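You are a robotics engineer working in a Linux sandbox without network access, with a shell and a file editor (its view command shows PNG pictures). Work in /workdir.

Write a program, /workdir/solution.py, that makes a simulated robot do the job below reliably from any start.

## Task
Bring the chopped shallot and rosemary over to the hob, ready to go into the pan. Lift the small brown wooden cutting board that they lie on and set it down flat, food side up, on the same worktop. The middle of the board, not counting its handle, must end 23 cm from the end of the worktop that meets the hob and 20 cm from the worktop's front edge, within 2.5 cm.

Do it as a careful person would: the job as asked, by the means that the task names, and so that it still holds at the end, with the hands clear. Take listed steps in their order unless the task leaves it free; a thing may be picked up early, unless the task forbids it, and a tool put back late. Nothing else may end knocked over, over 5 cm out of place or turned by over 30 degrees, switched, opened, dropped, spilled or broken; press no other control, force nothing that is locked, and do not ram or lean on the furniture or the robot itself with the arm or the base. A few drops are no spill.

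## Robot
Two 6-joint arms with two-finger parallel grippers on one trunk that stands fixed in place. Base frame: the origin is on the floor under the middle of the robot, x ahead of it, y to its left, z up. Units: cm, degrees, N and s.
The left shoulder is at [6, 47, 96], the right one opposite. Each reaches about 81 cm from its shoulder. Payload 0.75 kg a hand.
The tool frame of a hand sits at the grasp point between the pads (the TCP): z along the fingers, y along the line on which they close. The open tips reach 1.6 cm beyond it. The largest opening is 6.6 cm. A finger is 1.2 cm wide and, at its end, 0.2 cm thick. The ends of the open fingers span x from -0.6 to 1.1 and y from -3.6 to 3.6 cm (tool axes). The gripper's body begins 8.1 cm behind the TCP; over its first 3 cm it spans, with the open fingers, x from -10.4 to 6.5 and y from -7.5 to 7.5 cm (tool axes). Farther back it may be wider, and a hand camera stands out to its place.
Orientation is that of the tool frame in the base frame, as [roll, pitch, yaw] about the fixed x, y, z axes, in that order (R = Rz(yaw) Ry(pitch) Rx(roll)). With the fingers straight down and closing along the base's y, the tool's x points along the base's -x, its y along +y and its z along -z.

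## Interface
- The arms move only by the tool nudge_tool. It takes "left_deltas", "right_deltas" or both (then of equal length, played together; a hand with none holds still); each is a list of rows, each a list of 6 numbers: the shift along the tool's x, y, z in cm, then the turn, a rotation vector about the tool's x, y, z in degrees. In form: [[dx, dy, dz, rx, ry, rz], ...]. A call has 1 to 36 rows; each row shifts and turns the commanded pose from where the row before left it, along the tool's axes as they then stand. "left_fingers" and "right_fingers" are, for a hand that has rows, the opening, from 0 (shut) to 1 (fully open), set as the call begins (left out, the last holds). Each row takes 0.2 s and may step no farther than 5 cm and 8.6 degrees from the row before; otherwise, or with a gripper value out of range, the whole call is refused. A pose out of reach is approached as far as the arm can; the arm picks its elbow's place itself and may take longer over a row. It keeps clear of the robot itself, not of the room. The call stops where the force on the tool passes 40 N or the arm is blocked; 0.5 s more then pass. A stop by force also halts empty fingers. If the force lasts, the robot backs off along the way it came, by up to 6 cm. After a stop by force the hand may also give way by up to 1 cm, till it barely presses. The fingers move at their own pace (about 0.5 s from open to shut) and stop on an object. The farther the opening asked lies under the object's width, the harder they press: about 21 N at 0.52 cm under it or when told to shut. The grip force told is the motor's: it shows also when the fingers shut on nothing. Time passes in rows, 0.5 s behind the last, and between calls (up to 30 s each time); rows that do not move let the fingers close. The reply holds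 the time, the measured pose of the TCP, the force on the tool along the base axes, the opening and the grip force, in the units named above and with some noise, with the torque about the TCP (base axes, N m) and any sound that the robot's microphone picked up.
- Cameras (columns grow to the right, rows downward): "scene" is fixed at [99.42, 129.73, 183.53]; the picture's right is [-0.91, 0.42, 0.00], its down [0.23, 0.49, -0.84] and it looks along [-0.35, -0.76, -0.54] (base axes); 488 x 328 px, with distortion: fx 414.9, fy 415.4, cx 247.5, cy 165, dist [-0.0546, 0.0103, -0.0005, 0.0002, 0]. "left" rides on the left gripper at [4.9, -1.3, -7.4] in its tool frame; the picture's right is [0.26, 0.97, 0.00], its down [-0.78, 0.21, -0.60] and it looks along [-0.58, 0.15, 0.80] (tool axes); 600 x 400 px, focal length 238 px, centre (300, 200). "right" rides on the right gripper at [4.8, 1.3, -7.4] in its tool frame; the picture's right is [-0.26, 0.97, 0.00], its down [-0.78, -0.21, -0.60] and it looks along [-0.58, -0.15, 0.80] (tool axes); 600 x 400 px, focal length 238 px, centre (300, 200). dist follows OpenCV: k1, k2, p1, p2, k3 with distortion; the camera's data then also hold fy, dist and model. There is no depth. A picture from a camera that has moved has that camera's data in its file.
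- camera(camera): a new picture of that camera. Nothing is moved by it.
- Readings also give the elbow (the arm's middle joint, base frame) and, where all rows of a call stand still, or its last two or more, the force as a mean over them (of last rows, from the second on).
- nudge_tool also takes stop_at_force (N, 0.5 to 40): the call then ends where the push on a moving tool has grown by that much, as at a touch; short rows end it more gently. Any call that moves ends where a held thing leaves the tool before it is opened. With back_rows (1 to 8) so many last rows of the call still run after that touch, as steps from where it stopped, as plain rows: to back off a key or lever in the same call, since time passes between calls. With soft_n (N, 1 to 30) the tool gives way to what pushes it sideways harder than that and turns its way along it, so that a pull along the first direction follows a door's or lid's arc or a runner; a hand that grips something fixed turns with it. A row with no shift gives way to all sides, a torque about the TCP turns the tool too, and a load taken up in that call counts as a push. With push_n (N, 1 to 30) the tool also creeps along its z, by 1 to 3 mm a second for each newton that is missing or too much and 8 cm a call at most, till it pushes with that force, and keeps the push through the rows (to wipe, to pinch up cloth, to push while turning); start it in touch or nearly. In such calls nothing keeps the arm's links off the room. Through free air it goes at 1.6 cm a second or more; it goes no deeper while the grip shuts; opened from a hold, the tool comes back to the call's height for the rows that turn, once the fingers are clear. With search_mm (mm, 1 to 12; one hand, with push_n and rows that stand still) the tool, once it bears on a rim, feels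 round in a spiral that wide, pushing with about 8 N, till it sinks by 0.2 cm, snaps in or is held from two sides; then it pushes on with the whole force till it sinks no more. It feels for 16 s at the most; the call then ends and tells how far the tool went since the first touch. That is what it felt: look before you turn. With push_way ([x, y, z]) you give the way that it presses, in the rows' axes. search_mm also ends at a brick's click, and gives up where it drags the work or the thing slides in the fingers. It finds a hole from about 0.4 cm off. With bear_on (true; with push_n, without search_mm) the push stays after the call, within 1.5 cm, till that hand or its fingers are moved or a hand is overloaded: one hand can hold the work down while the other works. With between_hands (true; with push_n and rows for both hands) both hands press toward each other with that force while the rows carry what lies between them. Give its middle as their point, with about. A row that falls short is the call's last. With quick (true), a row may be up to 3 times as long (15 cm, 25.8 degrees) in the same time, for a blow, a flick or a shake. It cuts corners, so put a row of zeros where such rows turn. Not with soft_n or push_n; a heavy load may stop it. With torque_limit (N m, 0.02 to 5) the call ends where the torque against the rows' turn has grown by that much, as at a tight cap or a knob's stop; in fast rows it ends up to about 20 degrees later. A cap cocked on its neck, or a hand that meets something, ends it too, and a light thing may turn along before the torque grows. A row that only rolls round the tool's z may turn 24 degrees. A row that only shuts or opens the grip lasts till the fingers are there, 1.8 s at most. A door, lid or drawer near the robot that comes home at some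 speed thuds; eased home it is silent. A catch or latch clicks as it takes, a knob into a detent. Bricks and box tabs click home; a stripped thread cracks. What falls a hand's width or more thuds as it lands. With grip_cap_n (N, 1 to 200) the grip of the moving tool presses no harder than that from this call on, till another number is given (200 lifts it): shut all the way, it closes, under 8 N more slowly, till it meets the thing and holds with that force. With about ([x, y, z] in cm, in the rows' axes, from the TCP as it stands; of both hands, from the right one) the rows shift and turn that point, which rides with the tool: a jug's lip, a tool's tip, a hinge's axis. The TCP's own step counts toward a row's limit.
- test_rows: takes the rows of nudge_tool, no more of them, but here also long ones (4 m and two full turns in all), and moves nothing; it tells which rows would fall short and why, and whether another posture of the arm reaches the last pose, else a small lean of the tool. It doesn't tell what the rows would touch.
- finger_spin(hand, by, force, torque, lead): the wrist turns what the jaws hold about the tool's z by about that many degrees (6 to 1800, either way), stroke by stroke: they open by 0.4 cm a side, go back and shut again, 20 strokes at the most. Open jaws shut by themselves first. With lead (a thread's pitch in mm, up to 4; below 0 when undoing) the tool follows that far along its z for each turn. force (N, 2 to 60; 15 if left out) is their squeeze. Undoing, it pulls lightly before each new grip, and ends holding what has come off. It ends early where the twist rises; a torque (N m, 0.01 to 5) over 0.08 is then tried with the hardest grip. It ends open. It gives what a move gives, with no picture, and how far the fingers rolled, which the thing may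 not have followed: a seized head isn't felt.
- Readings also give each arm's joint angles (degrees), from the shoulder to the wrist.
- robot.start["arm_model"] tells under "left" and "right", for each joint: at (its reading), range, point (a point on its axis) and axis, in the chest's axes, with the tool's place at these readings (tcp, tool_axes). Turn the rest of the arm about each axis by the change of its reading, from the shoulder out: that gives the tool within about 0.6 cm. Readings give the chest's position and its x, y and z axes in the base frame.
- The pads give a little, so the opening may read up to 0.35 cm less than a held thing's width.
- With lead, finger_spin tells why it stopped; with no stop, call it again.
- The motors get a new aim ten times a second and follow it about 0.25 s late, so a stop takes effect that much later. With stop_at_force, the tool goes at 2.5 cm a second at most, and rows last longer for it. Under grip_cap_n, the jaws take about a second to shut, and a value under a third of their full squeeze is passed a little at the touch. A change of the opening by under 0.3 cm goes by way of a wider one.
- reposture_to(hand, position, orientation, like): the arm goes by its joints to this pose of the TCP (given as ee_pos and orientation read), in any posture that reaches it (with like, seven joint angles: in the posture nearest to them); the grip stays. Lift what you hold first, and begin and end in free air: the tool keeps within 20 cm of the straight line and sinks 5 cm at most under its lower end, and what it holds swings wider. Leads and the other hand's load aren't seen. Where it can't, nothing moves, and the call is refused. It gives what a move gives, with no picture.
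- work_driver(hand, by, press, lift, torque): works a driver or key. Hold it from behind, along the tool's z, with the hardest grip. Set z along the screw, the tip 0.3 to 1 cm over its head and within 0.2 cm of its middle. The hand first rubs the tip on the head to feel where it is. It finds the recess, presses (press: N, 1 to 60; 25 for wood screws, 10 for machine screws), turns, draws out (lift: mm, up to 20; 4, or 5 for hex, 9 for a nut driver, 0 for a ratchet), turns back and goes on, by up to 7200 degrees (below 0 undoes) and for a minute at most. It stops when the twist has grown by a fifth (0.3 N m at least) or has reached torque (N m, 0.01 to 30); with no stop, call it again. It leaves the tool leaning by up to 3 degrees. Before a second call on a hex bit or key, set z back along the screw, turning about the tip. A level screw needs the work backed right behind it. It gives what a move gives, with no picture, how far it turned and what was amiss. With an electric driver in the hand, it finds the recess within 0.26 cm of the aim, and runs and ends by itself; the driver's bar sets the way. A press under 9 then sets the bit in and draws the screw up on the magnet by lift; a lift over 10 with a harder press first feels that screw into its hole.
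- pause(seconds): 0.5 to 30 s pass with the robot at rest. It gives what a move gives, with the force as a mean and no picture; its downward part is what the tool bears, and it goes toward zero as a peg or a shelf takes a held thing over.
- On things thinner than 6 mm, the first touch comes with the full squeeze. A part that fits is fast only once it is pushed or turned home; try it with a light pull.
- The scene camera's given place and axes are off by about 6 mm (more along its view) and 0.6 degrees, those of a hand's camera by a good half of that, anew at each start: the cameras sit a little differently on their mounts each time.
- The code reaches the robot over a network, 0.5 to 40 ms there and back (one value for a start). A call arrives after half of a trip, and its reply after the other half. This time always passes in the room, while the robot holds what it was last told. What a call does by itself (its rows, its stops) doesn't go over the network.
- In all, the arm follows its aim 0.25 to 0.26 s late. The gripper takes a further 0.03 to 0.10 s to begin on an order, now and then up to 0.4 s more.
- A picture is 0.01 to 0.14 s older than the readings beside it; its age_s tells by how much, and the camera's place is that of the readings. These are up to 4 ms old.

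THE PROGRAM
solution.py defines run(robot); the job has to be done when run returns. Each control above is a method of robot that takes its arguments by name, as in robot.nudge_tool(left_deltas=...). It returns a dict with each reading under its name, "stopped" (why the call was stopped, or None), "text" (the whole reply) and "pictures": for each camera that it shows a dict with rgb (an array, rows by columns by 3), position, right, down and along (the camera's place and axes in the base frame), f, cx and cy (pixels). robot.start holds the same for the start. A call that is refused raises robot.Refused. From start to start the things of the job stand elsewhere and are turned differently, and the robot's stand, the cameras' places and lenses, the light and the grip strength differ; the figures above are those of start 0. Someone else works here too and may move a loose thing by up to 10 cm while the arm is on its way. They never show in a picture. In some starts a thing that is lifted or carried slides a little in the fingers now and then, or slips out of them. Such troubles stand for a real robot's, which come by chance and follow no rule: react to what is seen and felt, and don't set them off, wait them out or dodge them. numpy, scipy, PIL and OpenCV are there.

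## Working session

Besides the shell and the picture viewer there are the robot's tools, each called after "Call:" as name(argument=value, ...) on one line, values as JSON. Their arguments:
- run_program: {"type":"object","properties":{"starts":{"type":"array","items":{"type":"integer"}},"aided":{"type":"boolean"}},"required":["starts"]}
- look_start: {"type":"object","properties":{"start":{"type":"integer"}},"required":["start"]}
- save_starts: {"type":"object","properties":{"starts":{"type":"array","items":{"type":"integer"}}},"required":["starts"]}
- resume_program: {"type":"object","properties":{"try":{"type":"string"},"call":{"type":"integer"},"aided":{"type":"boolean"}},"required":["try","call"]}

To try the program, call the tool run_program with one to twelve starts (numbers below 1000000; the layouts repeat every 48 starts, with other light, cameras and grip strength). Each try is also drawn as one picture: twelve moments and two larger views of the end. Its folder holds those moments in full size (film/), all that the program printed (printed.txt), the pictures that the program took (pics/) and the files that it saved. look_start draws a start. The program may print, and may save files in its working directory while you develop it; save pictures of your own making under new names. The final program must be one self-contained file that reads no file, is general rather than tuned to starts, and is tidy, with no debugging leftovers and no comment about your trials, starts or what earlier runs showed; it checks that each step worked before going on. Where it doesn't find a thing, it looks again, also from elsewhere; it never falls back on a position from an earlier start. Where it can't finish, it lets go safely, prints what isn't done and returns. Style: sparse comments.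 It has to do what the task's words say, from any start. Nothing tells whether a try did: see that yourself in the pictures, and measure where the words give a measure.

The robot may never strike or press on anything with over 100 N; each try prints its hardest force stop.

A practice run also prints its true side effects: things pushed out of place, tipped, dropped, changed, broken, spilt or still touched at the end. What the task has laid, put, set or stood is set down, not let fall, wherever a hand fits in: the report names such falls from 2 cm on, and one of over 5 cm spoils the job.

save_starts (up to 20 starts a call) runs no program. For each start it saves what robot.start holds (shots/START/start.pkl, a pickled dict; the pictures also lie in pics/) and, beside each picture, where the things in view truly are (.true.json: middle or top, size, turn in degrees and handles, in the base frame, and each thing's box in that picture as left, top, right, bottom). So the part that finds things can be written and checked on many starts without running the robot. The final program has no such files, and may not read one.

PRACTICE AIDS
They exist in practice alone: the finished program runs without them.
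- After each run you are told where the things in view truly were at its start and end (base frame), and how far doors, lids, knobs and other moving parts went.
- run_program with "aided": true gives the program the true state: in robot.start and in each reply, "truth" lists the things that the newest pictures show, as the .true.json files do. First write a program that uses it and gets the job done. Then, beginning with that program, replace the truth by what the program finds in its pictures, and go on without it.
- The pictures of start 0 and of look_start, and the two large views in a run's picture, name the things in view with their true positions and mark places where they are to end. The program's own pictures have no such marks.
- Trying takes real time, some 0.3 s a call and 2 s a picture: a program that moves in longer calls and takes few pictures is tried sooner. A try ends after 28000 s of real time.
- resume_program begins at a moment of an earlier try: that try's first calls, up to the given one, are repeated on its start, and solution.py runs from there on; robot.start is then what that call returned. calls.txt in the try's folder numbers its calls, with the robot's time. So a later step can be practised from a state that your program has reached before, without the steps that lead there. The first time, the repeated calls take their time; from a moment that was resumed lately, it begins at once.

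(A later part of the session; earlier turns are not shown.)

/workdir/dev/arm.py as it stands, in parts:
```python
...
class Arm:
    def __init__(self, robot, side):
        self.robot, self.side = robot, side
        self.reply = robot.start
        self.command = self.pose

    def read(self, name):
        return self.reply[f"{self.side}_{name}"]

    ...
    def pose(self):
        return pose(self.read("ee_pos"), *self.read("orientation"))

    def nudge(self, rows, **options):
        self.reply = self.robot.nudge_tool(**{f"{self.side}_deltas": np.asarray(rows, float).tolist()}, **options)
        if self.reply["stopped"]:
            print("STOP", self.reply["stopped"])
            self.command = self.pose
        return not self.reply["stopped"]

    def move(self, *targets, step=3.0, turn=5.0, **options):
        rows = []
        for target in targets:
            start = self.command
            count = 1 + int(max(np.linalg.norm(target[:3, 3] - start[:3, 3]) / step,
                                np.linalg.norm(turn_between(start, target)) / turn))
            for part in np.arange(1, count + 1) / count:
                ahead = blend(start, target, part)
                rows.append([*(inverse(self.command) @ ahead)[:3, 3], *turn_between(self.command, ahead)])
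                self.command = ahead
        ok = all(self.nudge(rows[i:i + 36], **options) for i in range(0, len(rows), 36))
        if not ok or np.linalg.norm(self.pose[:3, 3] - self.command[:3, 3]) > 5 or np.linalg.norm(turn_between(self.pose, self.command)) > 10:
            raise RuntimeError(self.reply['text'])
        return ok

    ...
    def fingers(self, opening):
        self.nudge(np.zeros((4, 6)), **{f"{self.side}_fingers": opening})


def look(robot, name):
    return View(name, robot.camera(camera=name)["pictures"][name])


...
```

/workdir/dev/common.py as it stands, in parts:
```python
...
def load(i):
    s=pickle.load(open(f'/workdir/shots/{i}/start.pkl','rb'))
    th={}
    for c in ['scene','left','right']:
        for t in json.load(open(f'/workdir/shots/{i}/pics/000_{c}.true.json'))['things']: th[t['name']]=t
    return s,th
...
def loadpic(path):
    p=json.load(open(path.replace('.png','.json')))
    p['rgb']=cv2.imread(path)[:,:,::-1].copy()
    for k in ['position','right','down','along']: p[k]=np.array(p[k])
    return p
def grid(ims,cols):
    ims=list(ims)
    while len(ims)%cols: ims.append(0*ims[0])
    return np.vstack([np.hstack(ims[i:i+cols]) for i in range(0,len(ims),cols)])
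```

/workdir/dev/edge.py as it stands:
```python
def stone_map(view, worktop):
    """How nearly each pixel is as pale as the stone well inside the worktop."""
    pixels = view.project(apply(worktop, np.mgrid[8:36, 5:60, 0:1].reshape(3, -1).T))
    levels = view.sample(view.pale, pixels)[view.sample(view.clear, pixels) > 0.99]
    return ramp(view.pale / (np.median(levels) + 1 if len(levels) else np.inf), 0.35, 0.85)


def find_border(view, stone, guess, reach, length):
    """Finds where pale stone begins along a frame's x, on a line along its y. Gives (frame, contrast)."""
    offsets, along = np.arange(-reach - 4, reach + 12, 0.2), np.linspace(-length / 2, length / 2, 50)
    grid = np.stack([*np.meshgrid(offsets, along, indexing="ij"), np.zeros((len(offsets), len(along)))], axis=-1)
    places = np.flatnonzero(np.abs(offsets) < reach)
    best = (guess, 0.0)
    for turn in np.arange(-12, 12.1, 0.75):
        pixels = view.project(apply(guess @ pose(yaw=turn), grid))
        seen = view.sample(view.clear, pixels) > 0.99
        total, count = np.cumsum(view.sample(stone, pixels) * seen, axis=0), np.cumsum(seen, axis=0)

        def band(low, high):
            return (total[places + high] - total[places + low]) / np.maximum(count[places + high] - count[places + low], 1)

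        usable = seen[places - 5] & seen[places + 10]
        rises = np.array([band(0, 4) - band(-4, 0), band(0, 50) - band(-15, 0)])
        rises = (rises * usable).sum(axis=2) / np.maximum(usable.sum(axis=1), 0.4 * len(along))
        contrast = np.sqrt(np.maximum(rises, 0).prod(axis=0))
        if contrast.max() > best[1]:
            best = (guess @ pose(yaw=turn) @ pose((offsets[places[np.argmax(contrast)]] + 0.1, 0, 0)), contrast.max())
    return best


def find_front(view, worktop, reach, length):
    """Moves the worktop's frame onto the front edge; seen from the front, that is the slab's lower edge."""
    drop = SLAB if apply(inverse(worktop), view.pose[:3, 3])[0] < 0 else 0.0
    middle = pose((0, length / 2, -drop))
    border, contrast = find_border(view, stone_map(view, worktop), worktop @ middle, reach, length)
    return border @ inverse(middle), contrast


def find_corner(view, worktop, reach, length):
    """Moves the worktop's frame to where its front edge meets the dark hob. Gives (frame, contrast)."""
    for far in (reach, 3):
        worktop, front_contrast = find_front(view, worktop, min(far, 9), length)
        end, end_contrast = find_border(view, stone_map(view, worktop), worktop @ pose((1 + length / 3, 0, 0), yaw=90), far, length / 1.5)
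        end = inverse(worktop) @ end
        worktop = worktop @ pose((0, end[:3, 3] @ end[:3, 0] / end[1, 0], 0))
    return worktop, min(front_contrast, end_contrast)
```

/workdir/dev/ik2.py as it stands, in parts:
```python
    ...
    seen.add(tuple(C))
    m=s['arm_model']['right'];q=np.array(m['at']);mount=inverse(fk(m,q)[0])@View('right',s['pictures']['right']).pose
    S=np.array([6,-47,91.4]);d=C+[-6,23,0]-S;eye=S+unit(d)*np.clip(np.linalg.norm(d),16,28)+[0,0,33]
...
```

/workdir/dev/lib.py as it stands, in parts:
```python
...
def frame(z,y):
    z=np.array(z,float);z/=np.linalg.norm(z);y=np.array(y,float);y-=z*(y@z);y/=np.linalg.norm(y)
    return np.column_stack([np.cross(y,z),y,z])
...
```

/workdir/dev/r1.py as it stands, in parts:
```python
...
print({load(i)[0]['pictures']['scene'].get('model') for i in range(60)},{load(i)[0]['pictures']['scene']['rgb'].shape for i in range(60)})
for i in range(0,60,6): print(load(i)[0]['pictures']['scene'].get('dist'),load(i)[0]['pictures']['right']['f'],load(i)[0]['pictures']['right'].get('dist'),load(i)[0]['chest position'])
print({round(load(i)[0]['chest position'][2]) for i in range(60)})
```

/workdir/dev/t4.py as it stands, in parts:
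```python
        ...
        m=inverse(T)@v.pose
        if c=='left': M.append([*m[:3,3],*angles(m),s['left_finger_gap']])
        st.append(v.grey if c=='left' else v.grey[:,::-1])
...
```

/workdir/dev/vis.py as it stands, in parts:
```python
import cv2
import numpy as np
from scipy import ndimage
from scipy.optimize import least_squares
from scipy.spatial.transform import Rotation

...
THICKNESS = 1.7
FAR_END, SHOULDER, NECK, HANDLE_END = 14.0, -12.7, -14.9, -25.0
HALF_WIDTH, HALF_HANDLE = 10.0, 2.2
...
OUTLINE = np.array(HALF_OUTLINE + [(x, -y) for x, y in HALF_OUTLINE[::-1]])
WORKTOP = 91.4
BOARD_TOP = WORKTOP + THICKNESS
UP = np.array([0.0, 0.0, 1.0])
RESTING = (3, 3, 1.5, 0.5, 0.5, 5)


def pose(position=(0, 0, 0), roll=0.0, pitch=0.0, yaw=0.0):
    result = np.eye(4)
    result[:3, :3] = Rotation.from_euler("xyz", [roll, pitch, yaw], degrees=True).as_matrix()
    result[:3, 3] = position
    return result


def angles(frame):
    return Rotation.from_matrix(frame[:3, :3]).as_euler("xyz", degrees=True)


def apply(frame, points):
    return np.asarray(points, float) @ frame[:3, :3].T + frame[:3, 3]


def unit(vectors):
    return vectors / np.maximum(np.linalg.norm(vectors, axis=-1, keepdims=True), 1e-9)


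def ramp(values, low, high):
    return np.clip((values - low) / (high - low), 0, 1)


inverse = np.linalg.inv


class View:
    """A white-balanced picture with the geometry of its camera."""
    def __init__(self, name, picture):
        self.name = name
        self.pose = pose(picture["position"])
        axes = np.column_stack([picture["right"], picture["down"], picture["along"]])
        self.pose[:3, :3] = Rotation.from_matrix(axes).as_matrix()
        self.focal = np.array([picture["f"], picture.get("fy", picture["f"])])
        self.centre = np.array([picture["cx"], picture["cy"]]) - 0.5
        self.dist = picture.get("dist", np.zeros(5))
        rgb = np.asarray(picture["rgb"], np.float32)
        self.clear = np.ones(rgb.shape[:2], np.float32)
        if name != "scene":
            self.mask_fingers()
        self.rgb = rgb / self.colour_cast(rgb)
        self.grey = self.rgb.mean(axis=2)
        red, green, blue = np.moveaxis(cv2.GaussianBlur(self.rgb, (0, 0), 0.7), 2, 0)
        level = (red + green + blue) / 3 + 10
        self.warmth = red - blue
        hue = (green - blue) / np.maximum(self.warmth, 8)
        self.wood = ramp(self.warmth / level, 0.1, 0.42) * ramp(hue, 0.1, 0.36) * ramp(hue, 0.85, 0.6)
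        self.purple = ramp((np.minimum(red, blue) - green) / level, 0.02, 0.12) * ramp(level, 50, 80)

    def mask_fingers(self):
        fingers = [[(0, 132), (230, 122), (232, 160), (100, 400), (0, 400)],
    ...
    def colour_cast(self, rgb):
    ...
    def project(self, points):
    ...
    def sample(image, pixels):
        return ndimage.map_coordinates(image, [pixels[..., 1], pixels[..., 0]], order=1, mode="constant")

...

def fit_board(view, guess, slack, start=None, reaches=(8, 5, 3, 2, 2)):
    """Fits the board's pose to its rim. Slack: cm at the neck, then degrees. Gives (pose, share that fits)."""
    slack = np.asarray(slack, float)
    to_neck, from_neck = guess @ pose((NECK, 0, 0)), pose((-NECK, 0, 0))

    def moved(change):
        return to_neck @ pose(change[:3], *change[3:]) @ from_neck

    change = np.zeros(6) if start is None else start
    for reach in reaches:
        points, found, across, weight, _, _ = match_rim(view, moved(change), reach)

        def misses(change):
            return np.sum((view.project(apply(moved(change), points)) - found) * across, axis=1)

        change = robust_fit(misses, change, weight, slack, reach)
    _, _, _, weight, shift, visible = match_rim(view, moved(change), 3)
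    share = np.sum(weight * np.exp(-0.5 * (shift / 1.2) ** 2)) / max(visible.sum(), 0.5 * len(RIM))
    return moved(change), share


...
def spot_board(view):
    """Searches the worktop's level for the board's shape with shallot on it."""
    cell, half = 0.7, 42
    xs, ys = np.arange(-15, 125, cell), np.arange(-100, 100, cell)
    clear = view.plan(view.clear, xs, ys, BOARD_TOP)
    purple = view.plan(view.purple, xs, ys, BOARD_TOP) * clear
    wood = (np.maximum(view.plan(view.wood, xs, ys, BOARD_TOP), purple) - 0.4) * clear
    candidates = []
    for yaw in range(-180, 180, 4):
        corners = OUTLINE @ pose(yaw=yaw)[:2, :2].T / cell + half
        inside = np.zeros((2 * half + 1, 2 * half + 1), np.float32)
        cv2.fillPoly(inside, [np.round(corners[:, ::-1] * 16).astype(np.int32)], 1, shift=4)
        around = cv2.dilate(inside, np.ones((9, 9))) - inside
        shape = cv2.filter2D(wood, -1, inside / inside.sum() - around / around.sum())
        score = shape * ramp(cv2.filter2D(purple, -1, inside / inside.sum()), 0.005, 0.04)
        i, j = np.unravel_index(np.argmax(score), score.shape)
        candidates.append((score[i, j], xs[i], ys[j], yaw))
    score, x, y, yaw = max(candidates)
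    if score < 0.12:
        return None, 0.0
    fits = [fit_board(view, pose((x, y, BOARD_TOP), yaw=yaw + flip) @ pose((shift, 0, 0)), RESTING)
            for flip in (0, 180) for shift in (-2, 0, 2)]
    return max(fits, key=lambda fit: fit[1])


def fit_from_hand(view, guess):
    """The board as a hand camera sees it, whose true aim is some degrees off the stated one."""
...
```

View /workdir/dev/o.png

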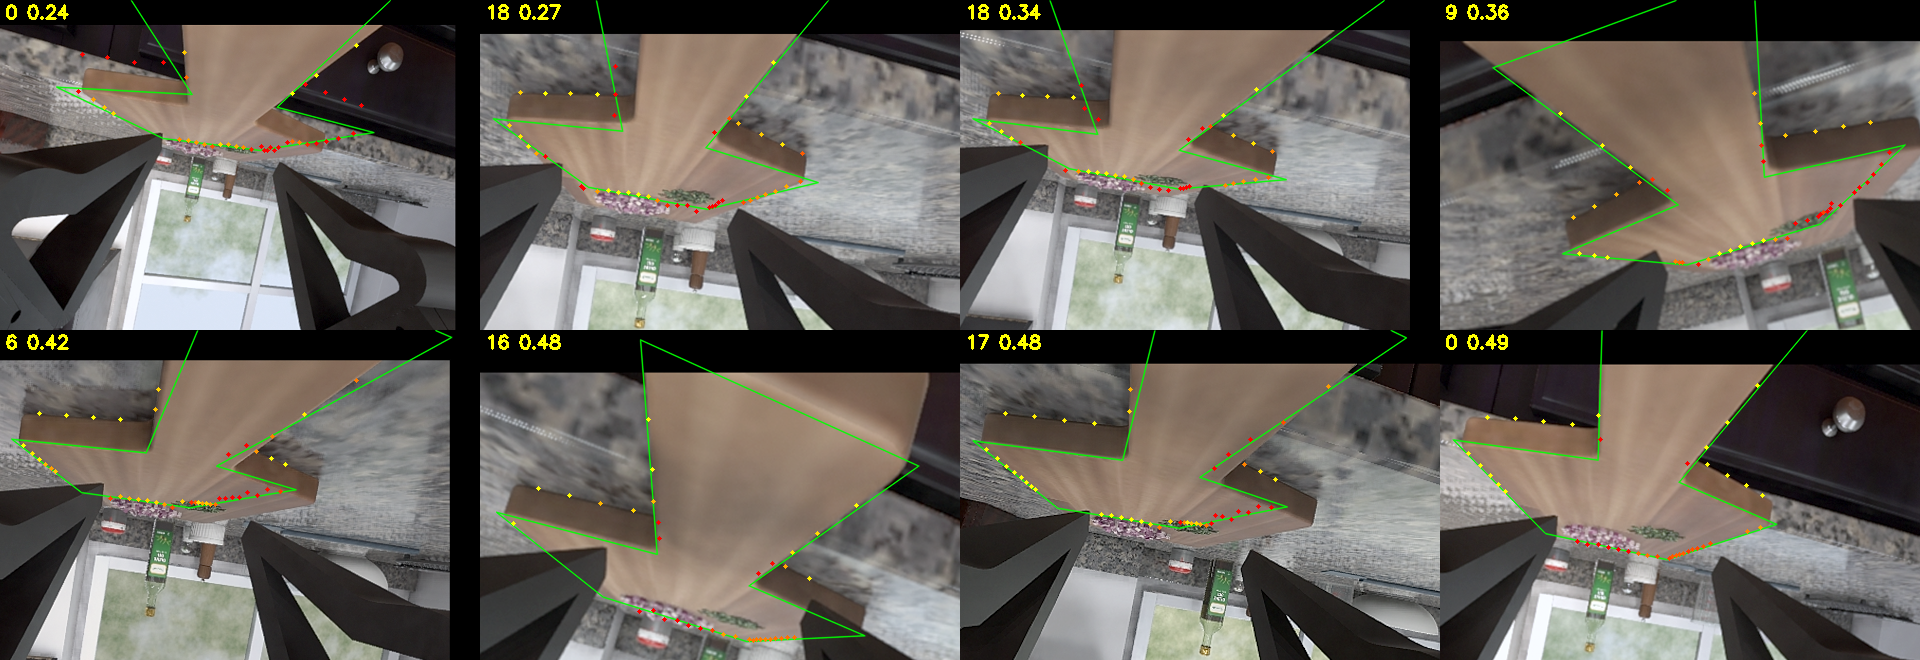

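```bash
cd /workdir/dev && mkdir -p old && cp vis.py arm.py edge.py old/ && python - <<'E'
s=open('vis.py').read()
s=s.replace("from scipy.optimize import least_squares\n","")
s=s.replace('''WORKTOP = 91.4
BOARD_TOP = WORKTOP + THICKNESS
UP = np.array([0.0, 0.0, 1.0])
RESTING = (3, 3, 1.5, 0.5, 0.5, 5)
''','''RESTING = (3, 3, 1.5, 0.5, 0.5, 5)

# Worktop frame: origin where the front edge meets the hob, x inward, y away from the hob.
WORKTOP, SLAB = 91.4, 2.3
BOARD_TOP = WORKTOP + THICKNESS
GOAL = np.array([20.0, 23.0, THICKNESS])
GOOD_MISS, ALLOWED_MISS = 1.4, 2.2

# Tool frame: the outline of one open finger as the hand's camera sees it.
FINGER = np.array([(-2.5, 4.0, -4.55), (-0.25, 3.36, 1.64), (0.8, 3.38, 1.65), (1.48, 5.77, -2.55)])
FINGERTIPS = np.array([0.8, 0.0, 1.65])

# The fingertips pinch the handle's sides at the neck. As the hand flattens from the grasp slope
# to the carry slope, the handle's end comes up under the palm, which then holds the board level.
PINCH, GRASP_SLOPE, CARRY_SLOPE = -15.3, 36.0, 13.0
CARRY_HEIGHT, NOSE_UP = 2.4, 1.0
UP = np.array([0.0, 0.0, 1.0])


class Trouble(Exception):
    pass
''')
s=s.replace('''inverse = np.linalg.inv
''','''def turned(frame, rotation, about=None):
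    about = frame[:3, 3] if about is None else about
    result = pose(about + rotation @ (frame[:3, 3] - about))
    result[:3, :3] = rotation @ frame[:3, :3]
    return result


def levelling(frame):
    """The rotation that makes this frame level."""
    return pose(yaw=angles(frame)[2])[:3, :3] @ frame[:3, :3].T


def turn_between(start, end):
    return Rotation.from_matrix(start[:3, :3].T @ end[:3, :3]).as_rotvec(degrees=True)


def distance(start, end):
    return norm(end[:3, 3] - start[:3, 3])


def blend(start, end, part):
    result = pose(start[:3, 3] + part * (end[:3, 3] - start[:3, 3]))
    result[:3, :3] = start[:3, :3] @ Rotation.from_rotvec(part * turn_between(start, end), degrees=True).as_matrix()
    return result


def hand(position, slope):
    """The hand pointing along x and slope degrees down, with its fingers closing level."""
    return pose(position, pitch=90 + slope)


def at_neck(slope, height=0.0, back=0.0):
    """The hand in the board's frame, with the fingertips that far over the board's underside."""
    return hand((PINCH - back, 0, height - THICKNESS), slope)
''')
s=s.replace("import numpy as np\n","import numpy as np\nfrom numpy.linalg import inv as inverse, norm\n").replace("np.linalg.norm(","norm(")
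s=s.replace('''        self.grey = self.rgb.mean(axis=2)
''','')
s=s.replace('''ramp(level, 50, 80)
''','''ramp(level, 50, 80)
        self.pale = (level - 10) * ramp(self.warmth / level, 0.45, 0.15)
''')
s=s.replace("def fit_board(view, guess, slack, start=None, reaches","def fit_board(view, guess, slack, reaches").replace("np.zeros(6) if start is None else start","np.zeros(6)")
e=open('edge.py').read()
e=e.replace("np.arange(-12, 12.1, 0.75)","np.arange(-12, 12.1, 0.5)")
e=e[:e.index('def find_corner')]+'''def find_corner(view, worktop, reach, length):
    """Moves the worktop's frame to where its front edge meets the dark hob. Gives (frame, contrast)."""
    for within in (reach, 3):
        worktop, front_contrast = find_front(view, worktop, min(within, 9), length)
        middle = worktop @ pose((1 + length / 3, 0, 0), yaw=90)
        end, end_contrast = find_border(view, stone_map(view, worktop), middle, within, length / 1.5)
        end = inverse(worktop) @ end
        worktop = worktop @ pose((0, end[:3, 3] @ end[:3, 0] / end[1, 0], 0))
    return worktop, min(front_contrast, end_contrast)


def find_mount_shift(view, tool):
    """How far the camera sits off its stated place, judged by the open fingers. Gives (shift, contrast)."""
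    points, outward = [], []
    for side in (-1, 1):
        corners = apply(tool, FINGER * [1, side, 1])
        for start, end, count in zip(corners, corners[1:], (14, 5, 14)):
            along = side * unit(view.project(end) - view.project(start))
            points += list(np.linspace(start, end, count + 2)[1:-1])
            outward += [(2 * along[1], -2 * along[0])] * count
    light = cv2.GaussianBlur(np.log(view.rgb.max(axis=2) + 15), (0, 0), 1.0)
    shift = np.zeros(3)
    for step in (0.12, 0.015):
        shifts = shift + step * np.mgrid[-9:10, -9:10, -9:10].reshape(3, -1).T
        pixels = view.project(points - (shifts @ tool[:3, :3].T)[:, None])
        contrast = np.tanh(2 * (view.sample(light, pixels + outward) - view.sample(light, pixels - outward))).mean(axis=1)
        shift = shifts[np.argmax(contrast)]
    return shift, contrast.max()
'''
open('vis.py','w').write(s+e)
E
cat > main.py <<'E'


class Arm:
    """One arm. Its pose and its targets are those of the fingertips' lower corners."""

    def __init__(self, robot, side):
        self.robot, self.side, self.reply = robot, side, robot.start
        self.command = self.reading
        self.mount = inverse(self.reading) @ View(side, robot.start["pictures"][side]).pose
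        self.mount_known = False
        self.skew = np.eye(3)
        self.shoulder = np.add(robot.start["chest position"], robot.start["arm_model"][side]["point"][1])

    def read(self, name):
        return self.reply[f"{self.side}_{name}"]

    @property
    def reading(self):
        return pose(self.read("ee_pos"), *self.read("orientation"))

    @property
    def pose(self):
        return turned(self.reading @ pose(FINGERTIPS), self.skew)

    def wrist(self, target):
        """From the shoulder to the wrist."""
        return apply(target, (0, 0, -20) - FINGERTIPS) - self.shoulder

    def within_reach(self, target):
        for _ in range(40):
            if norm(self.wrist(target)) > 56:
                target = pose(-unit(self.wrist(target) * [1, 1, 0])) @ target
        return target

    def nudge(self, rows, **options):
        self.reply = self.robot.nudge_tool(**{f"{self.side}_deltas": np.asarray(rows).tolist()}, **options)
        if self.reply["stopped"]:
            self.command = self.reading
            raise Trouble(f"the {self.side} arm was stopped ({self.reply['stopped']})")

    def drive(self, aims, step, turn):
        rows, ahead = [], self.command
        for start, aim in zip([self.command, *aims], aims):
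            count = 1 + int(max(distance(start, aim) / step, norm(turn_between(start, aim)) / turn))
            for part in np.arange(1, count + 1) / count:
                behind, ahead = ahead, blend(start, aim, part)
                rows.append(([*(inverse(behind) @ ahead)[:3, 3], *turn_between(behind, ahead)], ahead))
        for first in range(0, len(rows), 36):
            deltas, poses = zip(*rows[first:first + 36])
            self.nudge(deltas)
            self.command = poses[-1]
        if distance(self.reading, self.command) > 6 or norm(turn_between(self.reading, self.command)) > 15:
            self.command = self.reading
            raise Trouble(f"the {self.side} arm did not get where it was sent")

    def as_read(self, target):
        return turned(target, self.skew.T) @ pose(-FINGERTIPS)

    def travel(self, *targets):
        self.drive([self.as_read(target) for target in targets], step=3.0, turn=5.0)

    def steer(self, target, step=0.5):
        """A short move that allows for how far the soft joints now lag behind their command."""
        lag = self.command[:3, :3] @ self.reading[:3, :3].T
        aim = pose(self.command[:3, 3] - self.reading[:3, 3]) @ turned(self.as_read(target), lag)
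        self.drive([aim], step, turn=1.5)

    def fingers(self, opening):
        self.nudge(np.zeros((5, 6)), **{f"{self.side}_fingers": opening})

    def holds_handle(self):
        return abs(self.read("finger_gap") - 2 * HALF_HANDLE) < 0.5

    def go_over(self, target):
        """Travels to a high pose, first rising clear of what lies on the worktop."""
        rise = WORKTOP + 9 - self.pose[2, 3]
        if rise > 0:
            self.travel(self.within_reach(pose(rise * UP) @ self.pose))
        self.travel(self.within_reach(target))

    def park(self):
        rest = hand(self.shoulder + (24, 0, 18), 70)
        if distance(self.pose, rest) > 4:
            self.go_over(rest)

    def look(self):
        self.reply = self.robot.camera(camera=self.side)
        view = View(self.side, self.reply["pictures"][self.side])
        view.pose = self.pose @ pose(-FINGERTIPS) @ self.mount
        return view

    def calibrate(self, view):
        tool = self.pose @ pose(-FINGERTIPS)
        shift, contrast = find_mount_shift(view, tool)
        if contrast > 0.65:
            self.mount, self.mount_known = pose(shift) @ self.mount, True
            view.pose = tool @ self.mount

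    def aim_camera(self, eye, target, sideways):
        """The hand pose that shows the target in the part of the picture that the fingers leave free."""
        ray = unit(target - eye)
        down = unit(np.cross(ray, sideways))
        camera = turned(pose(eye), np.column_stack([np.cross(down, ray), down, ray]))
        return camera @ pose(roll=-24) @ inverse(self.mount) @ pose(FINGERTIPS)


class Job:
    def __init__(self, robot):
        self.robot = robot
        self.left, self.right = self.arms = Arm(robot, "left"), Arm(robot, "right")
        self.worktop = None

    def scene(self):
        return View("scene", self.robot.camera(camera="scene")["pictures"]["scene"])

    def lookouts(self):
        yield self.scene()
        for arm in self.arms:
            yield arm.look()
        for arm in self.arms:
            arm.park()
        yield self.scene()
        for arm in self.arms:
            for sideways, slope in ((0.45, 60), (0.2, 45), (0.45, 80), (1.0, 65)):
                arm.go_over(hand((28, sideways * arm.shoulder[1], WORKTOP + 20), slope))
                yield arm.look()
            arm.park()

    def find_board(self):
        for view in self.lookouts():
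            board, share = spot_board(view)
            if board is not None and view.name != "scene":
                board, share = fit_from_hand(view, board)
            if share > (0.45 if view.name == "scene" else 0.6):
                return lying(board)
        raise Trouble("the board with the shallot cannot be seen on the worktop")

    def overlook(self, worktop):
        """Looks down with the right hand on the stretch of worktop next to this corner."""
        arm = self.right
        out = (apply(worktop, (-6, GOAL[1], 0)) - arm.shoulder) * [1, 1, 0]
        eye = arm.shoulder + unit(out) * np.clip(norm(out), 16, 28) + 28 * UP
        arm.skew = np.eye(3)
        arm.go_over(arm.aim_camera(eye, apply(worktop, (3, 20, 0)), worktop[:3, 1]))
        return arm.look()

    def find_edge(self, board):
        """A frame on the worktop's front edge, beside the board."""
        for view in self.lookouts():
            edge, contrast = find_front(view, pose((board[0, 3] - 15, board[1, 3] - 45, WORKTOP)), 28, 100)
            if contrast > 0.25:
                return edge @ pose((0, 45, 0))
        raise Trouble("the worktop's front edge cannot be seen")

    def find_worktop(self, board):
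        """Follows the front edge to the hob. Two looks along one ray cancel the camera's error of aim."""
        edge = self.find_edge(board)
        for along in (50, 65, 35, 80, 20, 95):
            guess = edge @ pose((0, -along, 0))
            view = self.overlook(guess)
            far, contrast = max((find_corner(view, guess @ pose((0, shift, 0)), 14, 36) for shift in (-15, 0, 15)),
                                key=lambda found: found[1])
            if contrast < 0.45:
                continue
            self.right.travel(self.right.within_reach(pose(0.5 * (far - view.pose)[:3, 3]) @ self.right.pose))
            near, contrast = find_corner(self.right.look(), far, 6, 22)
            if contrast > 0.4 and distance(far, near) < 4:
                return turned(pose((2 * near - far)[:3, 3]), edge[:3, :3])
        raise Trouble("the worktop's end at the hob cannot be seen")

    def measure_miss(self, board):
        """From the board's middle to the goal, measured in one picture of the board and both edges."""
        for shift in (0, 6, -6):
            view = self.overlook(self.worktop @ pose((0, shift, 0)))
            seen, share = fit_from_hand(view, board)
            view.pose = lying(seen) @ inverse(seen) @ view.pose
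            corner, contrast = find_corner(view, self.worktop, 9, 36)
            if share > 0.55 and contrast > 0.4:
                return self.worktop[:3, :3] @ (GOAL - (inverse(corner) @ lying(seen))[:3, 3])
        raise Trouble("the board's place cannot be measured")

    def plan(self, board, goal, arms):
        """The arm and the resting pose that strain least; part of the way if no arm reaches all of it."""
        for part in (1.0, 0.75, 0.5, 0.25):
            options = []
            for arm in arms:
                for turn in range(-32, 33, 2):
                    target = pose(blend(board, pose(goal), part)[:3, 3], yaw=angles(self.worktop)[2] + turn)
                    spans = [norm(arm.wrist(blend(board, target, way) @ at_neck(CARRY_SLOPE, CARRY_HEIGHT)))
                             for way in np.linspace(0, 1, 6)]
                    strain = np.sum((spans - np.clip(spans, 27, 48)) ** 2) + 0.04 * turn_between(board, target)[2] ** 2
                    if 11 < min(spans) and max(spans) < 58.5:
                        options.append((strain, arm, target))
            if options:
                return min(options, key=lambda option: option[0])[1:]
        raise Trouble("the board's handle is out of reach")

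    def close_in(self, arm, board):
        """Comes down behind the neck look by look; the level board tells how the hand truly points."""
        arm.go_over(board @ at_neck(55, 15, 5.5))
        for stand in (None, at_neck(45, 8.5, 5), at_neck(GRASP_SLOPE, 4, 3.6)):
            if stand is not None:
                arm.travel(board @ stand)
            view = arm.look()
            if not arm.mount_known:
                arm.calibrate(view)
            if stand is None:
                seen, share = fit_from_hand(view, board)
            else:
                seen, share = fit_board(view, board, (0.6, 0.6, 0.6, 1, 1, 1), reaches=(14, 9, 6, 4, 3, 3))
            if share < (0.6 if stand is None else 0.35):
                raise Trouble("the board is not where it was seen before")
            board = turned(seen, levelling(seen), about=arm.pose[:3, 3])
            arm.skew = levelling(seen) @ arm.skew
        return board

    def grasp(self, arm, board):
        for height, back in ((2.0, 1.8), (1.0, 0.8), (0.3, 0.1), (-0.2, 0.0)):
            arm.steer(board @ at_neck(GRASP_SLOPE, height, back), step=0.4)
        arm.fingers(0)
        if not arm.holds_handle():
            raise Trouble("the fingers missed the handle")

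    def camera_room(self, board, slope):
        """The height that keeps the camera under the hand off the worktop."""
        if self.camera_inset(board) < -1.2:
            return 0.0
        return 0.9 + 5.8 * np.cos(np.radians(slope)) - 9.8 * np.sin(np.radians(slope))

    def camera_inset(self, board):
        return apply(inverse(self.worktop) @ board, (PINCH - 11, 0, 0))[0]

    def carry(self, arm, board, target):
        """Lifts the board and takes it, low and in short legs, to over the target."""
        gauge = TiltGauge(self.scene(), board)
        height = max(CARRY_HEIGHT, self.camera_room(board, CARRY_SLOPE))
        for slope, lift in ((GRASP_SLOPE, 1.5), (22, 2.0), (16, CARRY_HEIGHT)):
            arm.steer(board @ at_neck(slope, max(lift, self.camera_room(board, slope))))
        stops = [(board, height)]
        start = board
        if height > CARRY_HEIGHT and distance(board, target) > 10:
            start = pose(-(self.camera_inset(board) + 2.5) * self.worktop[:3, 0]) @ board
            stops += [(start, height), (start, CARRY_HEIGHT)]
            height = CARRY_HEIGHT
        legs = 1 + int(distance(start, target) / 9)
        stops += [(blend(start, target, leg / legs), height) for leg in range(1, legs + 1)]
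        for place, height in stops:
            self.hover(arm, gauge, place @ at_neck(CARRY_SLOPE - NOSE_UP, height))

    def hover(self, arm, gauge, target):
        """Moves the held board and trims its tilt till it is level."""
        for _ in range(4):
            arm.steer(target, step=1.2)
            if not arm.holds_handle():
                break
            expected = arm.pose @ inverse(at_neck(CARRY_SLOPE))
            error = gauge.error(self.scene(), expected)
            arm.skew = Rotation.from_rotvec(np.clip(0.8 * error, -3, 3), degrees=True).as_matrix() @ arm.skew
            if norm(error[:2]) < 2 and abs(arm.pose[2, 3] - target[2, 3]) < 0.7:
                return
        raise Trouble("the board slipped in the fingers")

    def put_down(self, arm, board):
        """Lowers the far end first, then the neck."""
        for slope, lift in ((15, 1.6), (21, 0.9), (28, 0.4), (GRASP_SLOPE - 2, 0.0)):
            arm.steer(board @ at_neck(slope, max(lift, self.camera_room(board, slope))))

    def let_go(self, arm):
        arm.fingers(1)
        arm.steer(pose(-3 * arm.pose[:3, 2] + 2.5 * UP) @ arm.pose, step=1.0)

    def relocate(self, board, miss):
        """One grasp: takes the board toward the goal or, with a measured miss, just that much farther."""
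        goal = apply(self.worktop, GOAL)
        arm, _ = self.plan(board, goal, self.arms)
        (self.right if arm is self.left else self.left).park()
        board = self.close_in(arm, board)
        goal = np.append((goal if miss is None else board[:3, 3] + miss)[:2], board[2, 3])
        _, target = self.plan(board, goal, [arm])
        try:
            self.grasp(arm, board)
            self.carry(arm, board, target)
            self.put_down(arm, target)
        except Trouble:
            if arm.holds_handle():
                self.put_down(arm, lying(arm.pose @ inverse(at_neck(CARRY_SLOPE)), board[2, 3]))
            raise
        finally:
            self.let_go(arm)
            arm.park()

    def do(self):
        self.worktop = self.find_worktop(self.find_board())
        problem = None
        for tries_left in range(9, -1, -1):
            board, miss = self.find_board(), None
            try:
                if norm(board[:3, 3] - apply(self.worktop, GOAL)) < 8:
                    miss = self.measure_miss(board)
                    if norm(miss) < (GOOD_MISS if tries_left > 5 else ALLOWED_MISS):
                        return norm(miss)
                    problem = f"the board lies {norm(miss):.1f} cm off its place"
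                if tries_left:
                    self.relocate(board, miss)
            except Trouble as trouble:
                problem = str(trouble)
                print(f"Looking again: {problem}.")
        raise Trouble(problem)


def lying(board, top=BOARD_TOP):
    """The board laid level, with its neck over the same spot."""
    neck = apply(board, (PINCH, 0, 0))
    return pose((*neck[:2], top), yaw=angles(board)[2]) @ pose((-PINCH, 0, 0))


class TiltGauge:
    """Reads the carried board's tilt from the scene camera, zeroed on the board as it lies."""

    def __init__(self, view, board):
        seen, share = fit_board(view, board, (1.5, 1.5, 1.5, 1.5, 1.5, 4))
        self.usable = share > 0.4
        self.offset = apply(seen, (NECK, 0, 0)) - apply(board, (NECK, 0, 0))
        self.zero = levelling(seen)

    def error(self, view, expected):
        """The turn from the expected pose to the seen one; none where too little is seen."""
        seen, share = fit_board(view, pose(self.offset) @ expected, (0.8, 0.8, 0.8, 2, 4, 4), reaches=(6, 4, 3, 2, 2))
        if not self.usable or share < 0.45:
            return np.zeros(3)
        return expected[:3, :3] @ turn_between(expected, turned(seen, self.zero))


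def run(robot):
    try:
        miss = Job(robot).do()
        print(f"The board lies by the hob, {miss:.1f} cm from the asked place.")
    except (Trouble, robot.Refused) as trouble:
        print(f"Not done: the board is not known to lie at its place by the hob, as {trouble}.")
E
cat > dbg.py <<'E'


# ---- dev logging
import sys as _sys, json as _json
np.set_printoptions(precision=2,suppress=True,linewidth=250)
_f=open('log.txt','w')
def _log(*a): print(*a,file=_f,flush=True)
def _p(T): return f'{T[:3,3]}{angles(T).round(1)}'
class _R:
    def __init__(s,r): s.r=r;s.start=r.start;s.Refused=r.Refused;s.n=0
    def __getattr__(s,name):
        def call(**k):
            s.n+=1;r=getattr(s.r,name)(**k);fr=_sys._getframe(1);names=[]
            while fr and len(names)<8: names.append(fr.f_code.co_name);fr=fr.f_back
            names=[n for n in names if n not in('nudge','drive','_w','do','run','<module>','_run_code','relocate')][:3]
            side='left' if 'left_deltas' in k else 'right' if 'right_deltas' in k else None
            t=[t for t in r.get('truth',[]) if t['name']=='small cutting board'];tx=''
            if t: t=t[0];tx=f"T{t['centre']} y{t['yaw']} f{t['foot_top_z'][0]-91.4:.1f} t{t['foot_top_z'][1]-93.1:.1f}"
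            if side and name=='nudge_tool':
                T=pose(r[side+'_ee_pos'],*r[side+'_orientation'])@pose(FINGERTIPS)@pose(pitch=-90)
                _log(s.n,side[0],'/'.join(names[::-1]),_p(T),'F',np.round(r[side+'_contact_force']),'g',r[side+'_finger_gap'],r[side+'_finger_force'],tx,*[f'{q}={r[q]}' for q in r if 'sound' in q or 'heard' in q])
                if r['stopped'] or 'short' in r['text']: _log('   TEXT',r['text'][:400].replace('\n',' | '))
            else: _log(s.n,name,k.get('camera',''))
            return r
        return call
def _wrap(o,n,fmt):
    g=getattr(o,n) if o else globals()[n]
    def _w(*a,**k):
        r=g(*a,**k);_log('  >',n,fmt(r));return r
    setattr(o,n,_w) if o else globals().__setitem__(n,_w)
for _n in('find_board','find_worktop','find_edge','close_in'): _wrap(Job,_n,_p)
_wrap(Job,'measure_miss',str);_wrap(Job,'plan',lambda r:r[0].side+_p(r[1]));_wrap(TiltGauge,'error',str)
_wrap(None,'find_mount_shift',str);_wrap(None,'fit_from_hand',lambda r:_p(r[0])+'%.2f'%r[1])
_fb=fit_board
def fit_board(*a,**k):
    r=_fb(*a,**k)
    if _sys._getframe(1).f_code.co_name not in('<listcomp>','spot_board','fit_from_hand'): _log('  > fit',_p(r[0]),'%.2f'%r[1])
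    return r
_run=run
def run(robot): _run(_R(robot))
E
cat > b.sh <<'E'
cd /workdir; cat dev/vis.py dev/main.py > dev/sol.py; if [ "$1" = final ]; then cp dev/sol.py solution.py; else cat dev/sol.py dev/dbg.py > solution.py; fi; python -m py_compile solution.py
E
sh b.sh
```

```text
(no output)
```

Call:
run_program(starts=[0,16], aided=true)

```text
start 0: the program crashed; ended at 1 s after 2 calls; force stops 0; side effects: none; picture: runs/016_start0/film.png
truly, at the start (base frame, cm): small cutting board middle [47.3, 19.8, 92.2], turned 0.0 degrees; stove-side worktop top [66.0, -23.0, 91.4], turned -90.0 degrees
truly, at the end (base frame, cm): small cutting board middle [47.3, 19.8, 92.2], turned 0.0 degrees; stove-side worktop top [66.0, -23.0, 91.4], turned -90.0 degrees
Traceback (most recent call last):
  File "solution.py", line 735, in run
    def run(robot): _run(_R(robot))
                    ~~~~^^^^^^^^^^^
  File "solution.py", line 692, in run
    miss = Job(robot).do()
  File "solution.py", line 649, in do
    self.worktop = self.find_worktop(self.find_board())
                                     ~~~~~~~~~~~~~~~^^
  File "solution.py", line 724, in _w
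    r=g(*a,**k);_log('  >',n,fmt(r));return r
  File "solution.py", line 486, in find_board
    for view in self.lookouts():
                ~~~~~~~~~~~~~^^
  File "solution.py", line 475, in lookouts
    yield arm.look()
          ~~~~~~~~^^
  File "solution.py", line 445, in look
    view.pose = self.pose @ pose(-FINGERTIPS) @ self.mount
                ^^^^^^^^^
  File "solution.py", line 379, in pose
    return turned(self.reading @ pose(FINGERTIPS), self.skew)
                  ^^^^^^^^^^^^
  File "solution.py", line 375, in reading
    return pose(self.read("ee_pos"), *self.read("orientation"))
                ~~~~~~~~~^^^^^^^^^^
  File "solution.py", line 371, in read
    return self.reply[f"{self.side}_{name}"]
           ~~~~~~~~~~^^^^^^^^^^^^^^^^^^^^^^^
KeyError: 'left_ee_pos'

start 16: the program crashed; ended at 3 s after 4 calls; force stops 0; side effects: none; picture: runs/016_start16/film.png
truly, at the start (base frame, cm): small cutting board middle [57.6, 15.5, 92.2], turned 0.0 degrees; stove-side worktop top [66.0, -18.0, 91.4], turned -90.0 degrees
truly, at the end (base frame, cm): small cutting board middle [57.6, 15.5, 92.2], turned 0.0 degrees; stove-side worktop top [66.0, -18.0, 91.4], turned -90.0 degrees; roast potato piece middle [50.5, -50.5, 93.4], turned -84.0 degrees; roast potato piece middle [52.2, -50.9, 93.6], turned -33.0 degrees; roast potato piece middle [49.4, -53.1, 93.5], turned -90.0 degrees; roast potato piece middle [54.7, -49.3, 93.6], turned -90.0 degrees; roast potato piece middle [51.7, -52.6, 93.4], turned -89.0 degrees; roast potato piece middle [53.6, -51.4, 93.2], turned -89.0 degrees; roast potato piece middle [56.2, -50.5, 94.2], turned -81.0 degrees; roast potato piece middle [57.4, -49.7, 93.3], turned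 -91.0 degrees; roast potato piece middle [55.8, -51.4, 93.2], turned -90.0 degrees; roast potato piece middle [53.5, -54.0, 93.6], turned -90.0 degrees
Traceback (most recent call last):
  File "solution.py", line 735, in run
    def run(robot): _run(_R(robot))
                    ~~~~^^^^^^^^^^^
  File "solution.py", line 692, in run
    miss = Job(robot).do()
  File "solution.py", line 649, in do
    self.worktop = self.find_worktop(self.find_board())
                   ~~~~~~~~~~~~~~~~~^^^^^^^^^^^^^^^^^^^
  File "solution.py", line 724, in _w
    r=g(*a,**k);_log('  >',n,fmt(r));return r
  File "solution.py", line 516, in find_worktop
    view = self.overlook(guess)
  File "solution.py", line 501, in overlook
    return arm.look()
           ~~~~~~~~^^
  File "solution.py", line 445, in look
    view.pose = self.pose @ pose(-FINGERTIPS) @ self.mount
                ^^^^^^^^^
  File "solution.py", line 379, in pose
    return turned(self.reading @ pose(FINGERTIPS), self.skew)
                  ^^^^^^^^^^^^
  File "solution.py", line 375, in reading
    return pose(self.read("ee_pos"), *self.read("orientation"))
                ~~~~~~~~~^^^^^^^^^^
  File "solution.py", line 371, in read
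    return self.reply[f"{self.side}_{name}"]
           ~~~~~~~~~~^^^^^^^^^^^^^^^^^^^^^^^
KeyError: 'right_ee_pos'
```

```bash
cd /workdir/dev && python - <<'E'
s=open('main.py').read()
s=s.replace('''        self.robot, self.side, self.reply = robot, side, robot.start
        self.command = self.reading
        self.mount = inverse(self.reading) @ View(side, robot.start["pictures"][side]).pose
        self.mount_known = False
''','''        self.robot, self.side = robot, side
        self.take_readings(robot.start)
        self.command = self.reading
        self.mount = self.stated_mount = inverse(self.reading) @ View(side, robot.start["pictures"][side]).pose
''')
s=s.replace('''    def read(self, name):
        return self.reply[f"{self.side}_{name}"]

    @property
    def reading(self):
        return pose(self.read("ee_pos"), *self.read("orientation"))
''','''    def take_readings(self, reply):
        self.reading = pose(reply[f"{self.side}_ee_pos"], *reply[f"{self.side}_orientation"])
        self.gap = reply[f"{self.side}_finger_gap"]
''')
s=s.replace('''        self.reply = self.robot.nudge_tool(**{f"{self.side}_deltas": np.asarray(rows).tolist()}, **options)
        if self.reply["stopped"]:''','''        reply = self.robot.nudge_tool(**{f"{self.side}_deltas": np.asarray(rows).tolist()}, **options)
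        self.take_readings(reply)
        if reply["stopped"]:''').replace("{self.reply['stopped']}","{reply['stopped']}")
s=s.replace('self.read("finger_gap")','self.gap')
s=s.replace('''        self.reply = self.robot.camera(camera=self.side)
        view = View(self.side, self.reply["pictures"][self.side])
''','''        view = View(self.side, self.robot.camera(camera=self.side)["pictures"][self.side])
        self.reading = view.pose @ inverse(self.stated_mount)
''')
s=s.replace("self.mount, self.mount_known = pose(shift) @ self.mount, True","self.mount = pose(shift) @ self.mount").replace("if not arm.mount_known:","if arm.mount is arm.stated_mount:")
open('main.py','w').write(s)
from common import *
from vis import *
import glob
for f in glob.glob('../runs/0*_start0/pics/000_scene.png')[:2]+glob.glob('../runs/016_start0/pics/*_scene.png'):
    B,q=spot_board(View('scene',loadpic(f)));print(f,None if B is None else B[:3,3],q)
E
sh b.sh
```

```text
../runs/015_start0/pics/000_scene.png [52.08428026 20.64168648 92.46262158] 0.6015100370243053
../runs/008_start0/pics/000_scene.png [52.08428026 20.64168648 92.46262158] 0.6015100370243053
../runs/016_start0/pics/001_scene.png [43.70689656 24.74027334 94.37219222] 0.29350141742468616
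../runs/016_start0/pics/000_scene.png [52.08428026 20.64168648 92.46262158] 0.6015100370243053
```

```bash
cd /workdir/dev && python - <<'E'
from common import *
from vis import *
ims=[]
for n in ('000','001'):
    p=loadpic(f'../runs/016_start0/pics/{n}_scene.png');v=View('scene',p);print(v.colour_cast(p['rgb'].astype('float32')),p['rgb'].mean((0,1)))
    ims+=[p['rgb'][:,:,::-1],np.dstack([v.purple*255,v.wood*255,v.wood*255]).astype('uint8')]
cv2.imwrite('o.png',grid(ims,2))
E
```

```text
[1.0369638  1.0052187  0.95629233] [79.90566898 72.51157037 67.18663784]
[1.0370699 1.0052801 0.9563531] [79.89905288 72.50107457 67.17408037]
```

View /workdir/dev/o.png

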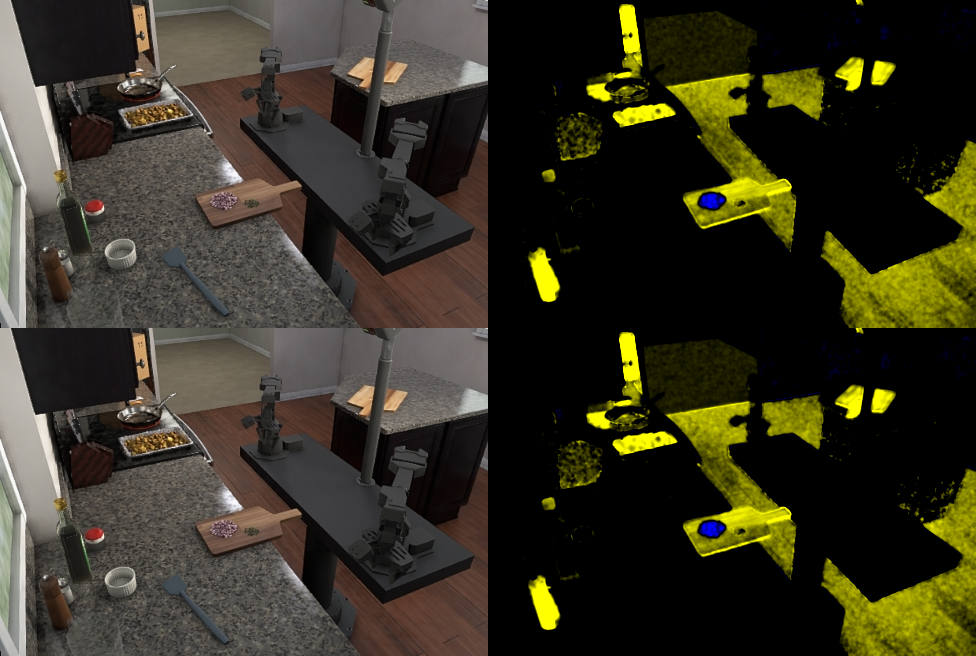

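```bash
cd /workdir/dev && python - <<'E'
s=open('vis.py').read()
s=s.replace('''    score, x, y, yaw = max(candidates)
    if score < 0.12:
        return None, 0.0
    fits = [fit_board(view, pose((x, y, BOARD_TOP), yaw=yaw + flip) @ pose((shift, 0, 0)), RESTING)
            for flip in (0, 180) for shift in (-2, 0, 2)]
    return max(fits, key=lambda fit: fit[1])
''','''    leaders = sorted(max(candidates[first:first + 3]) for first in range(0, len(candidates), 3))[-4:]
    fits = [fit_board(view, pose((x, y, BOARD_TOP), yaw=yaw + flip) @ pose((shift, 0, 0)), RESTING)
            for score, x, y, yaw in leaders if score > 0.1 for flip in (0, 180) for shift in (-3, 0, 3)]
    return max(fits, key=lambda fit: fit[1], default=(None, 0.0))
''')
open('vis.py','w').write(s)
E
cat > t11.py <<'E'
from common import *
from vis import *
import time
from multiprocessing import Pool
np.set_printoptions(precision=2,suppress=True,linewidth=200)
def one(a):
    i,k=a;s,th=load(i);c=np.array(th['small cutting board']['centre'])+[5.5,0,0.9];p=s['pictures']['scene']
    p['rgb']=np.clip(p['rgb']+np.random.default_rng(k).normal(size=p['rgb'].shape)*2,0,255)
    t=time.process_time();B,q=spot_board(View('scene',p));return [i,q,*(B[:3,3]-c),angles(B)[2],time.process_time()-t]
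cv2.setNumThreads(1)
out=np.array(Pool(4).map(one,[(i,k) for i in range(60) for k in range(2)]+[(0,k) for k in range(8)]))
print(out[np.argsort(out[:,1])[:6]]);print(out.std(0),out.min(0),out.max(0))
print(spot_board(View('scene',loadpic('../runs/016_start0/pics/001_scene.png'))))
E
nproc; python t11.py; sh b.sh
```

```text
2
[[26.    0.47  0.59 -0.28 -0.86 -0.59  1.11]
 [26.    0.49  0.56 -0.33 -0.86 -0.35  1.07]
 [21.    0.5   0.18 -0.62  0.82  0.44  1.07]
 [21.    0.5   0.17 -0.67  0.77  0.29  1.05]
 [22.    0.52  0.26 -0.7   1.02 -0.52  1.06]
 [53.    0.52  0.06 -0.44 -0.54 -0.56  1.01]]
[18.23  0.12  0.71  0.85  0.85  0.53  0.06] [ 0.    0.47 -1.76 -1.44 -2.72 -1.06  0.99] [59.    0.97  1.33  2.02  1.56  1.64  1.24]
(array([[ 1.  ,  0.02, -0.  , 51.43],
       [-0.02,  1.  , -0.01, 18.63],
       [ 0.  ,  0.01,  1.  , 90.54],
       [ 0.  ,  0.  ,  0.  ,  1.  ]]), np.float64(0.6242652058681514))
```

Call:
run_program(starts=[0,16], aided=true)

```text
start 0: the program ran to its end; ended at 137 s after 112 calls; force stops 1, the hardest at 49 N; side effects: none; picture: runs/017_start0/film.png
truly, at the start (base frame, cm): small cutting board middle [47.3, 19.8, 92.2], turned 0.0 degrees; stove-side worktop top [66.0, -23.0, 91.4], turned -90.0 degrees
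truly, at the end (base frame, cm): small cutting board middle [59.5, -20.2, 92.2], turned -15.0 degrees; stove-side worktop top [66.0, -23.0, 91.4], turned -90.0 degrees; roast potato piece middle [50.5, -55.5, 93.4], turned -84.0 degrees; roast potato piece middle [52.2, -55.9, 93.6], turned -33.0 degrees; roast potato piece middle [54.7, -54.3, 93.6], turned -90.0 degrees; roast potato piece middle [49.4, -58.1, 93.5], turned -90.0 degrees; roast potato piece middle [51.7, -57.6, 93.4], turned -89.0 degrees; roast potato piece middle [53.6, -56.4, 93.2], turned -89.0 degrees; roast potato piece middle [56.2, -55.5, 94.2], turned -81.0 degrees; roast potato piece middle [57.4, -54.7, 93.3], turned -91.0 degrees; roast potato piece middle [55.8, -56.4, 93.2], turned -90.0 degrees; roast potato piece middle [51.0, -60.2, 93.2], turned -90.0 degrees; roast potato piece middle [53.5, -59.0, 93.6], turned -90.0 degrees; roast potato piece middle [53.1, -60.6, 93.5], turned -64.0 degrees; roast potato piece middle [57.3, -57.8, 93.4], turned -90.0 degrees; roast potato piece middle [56.4, -60.0, 95.2], turned -87.0 degrees
truly, parts that move: cutlery drawer slides from 0 (shut) to 420 (open) mm: 0 at the start, 0 to 0 on the way, 0 at the end; baking top drawer slides from 0 (shut) to 420 (open) mm: 0 at the start, 0 to 0 on the way, 0 at the end
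Looking again: the right arm was stopped (stopped in row 5 (right hand): the force on the tool passed its limit at 49 N (the readings are from after the stop); the commanded pose is now the measured one).
The board lies by the hob, 0.3 cm from the asked place.

start 16: the program ran to its end; ended at 366 s after 313 calls; force stops 0; side effects: none; picture: runs/017_start16/film.png
truly, at the start (base frame, cm): small cutting board middle [57.6, 15.5, 92.2], turned 0.0 degrees; stove-side worktop top [66.0, -18.0, 91.4], turned -90.0 degrees
truly, at the end (base frame, cm): small cutting board middle [60.1, -14.0, 92.2], turned -16.0 degrees; stove-side worktop top [66.0, -18.0, 91.4], turned -90.0 degrees; roast potato piece middle [50.5, -50.5, 93.4], turned -84.0 degrees; roast potato piece middle [52.2, -50.9, 93.6], turned -33.0 degrees; roast potato piece middle [49.4, -53.1, 93.5], turned -90.0 degrees; roast potato piece middle [54.7, -49.3, 93.6], turned -90.0 degrees; roast potato piece middle [51.7, -52.6, 93.4], turned -89.0 degrees; roast potato piece middle [53.6, -51.4, 93.2], turned -89.0 degrees; roast potato piece middle [56.2, -50.5, 94.2], turned -81.0 degrees; roast potato piece middle [57.4, -49.7, 93.3], turned -91.0 degrees; roast potato piece middle [51.0, -55.2, 93.2], turned -90.0 degrees; roast potato piece middle [55.8, -51.4, 93.2], turned -90.0 degrees; roast potato piece middle [53.5, -54.0, 93.6], turned -90.0 degrees; roast potato piece middle [53.1, -55.6, 93.5], turned -64.0 degrees; roast potato piece middle [57.3, -52.8, 93.4], turned -90.0 degrees; roast potato piece middle [56.4, -55.0, 95.2], turned -87.0 degrees
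truly, parts that move: baking top drawer slides from 0 (shut) to 420 (open) mm: 0 at the start, 0 to 0 on the way, 0 at the end; cutlery drawer slides from 0 (shut) to 420 (open) mm: 0 at the start, 0 to 0 on the way, 0 at the end
Looking again: the board slipped in the fingers.
Not done: the board is not known to lie at its place by the hob, as the board lies 11.3 cm off its place.
```

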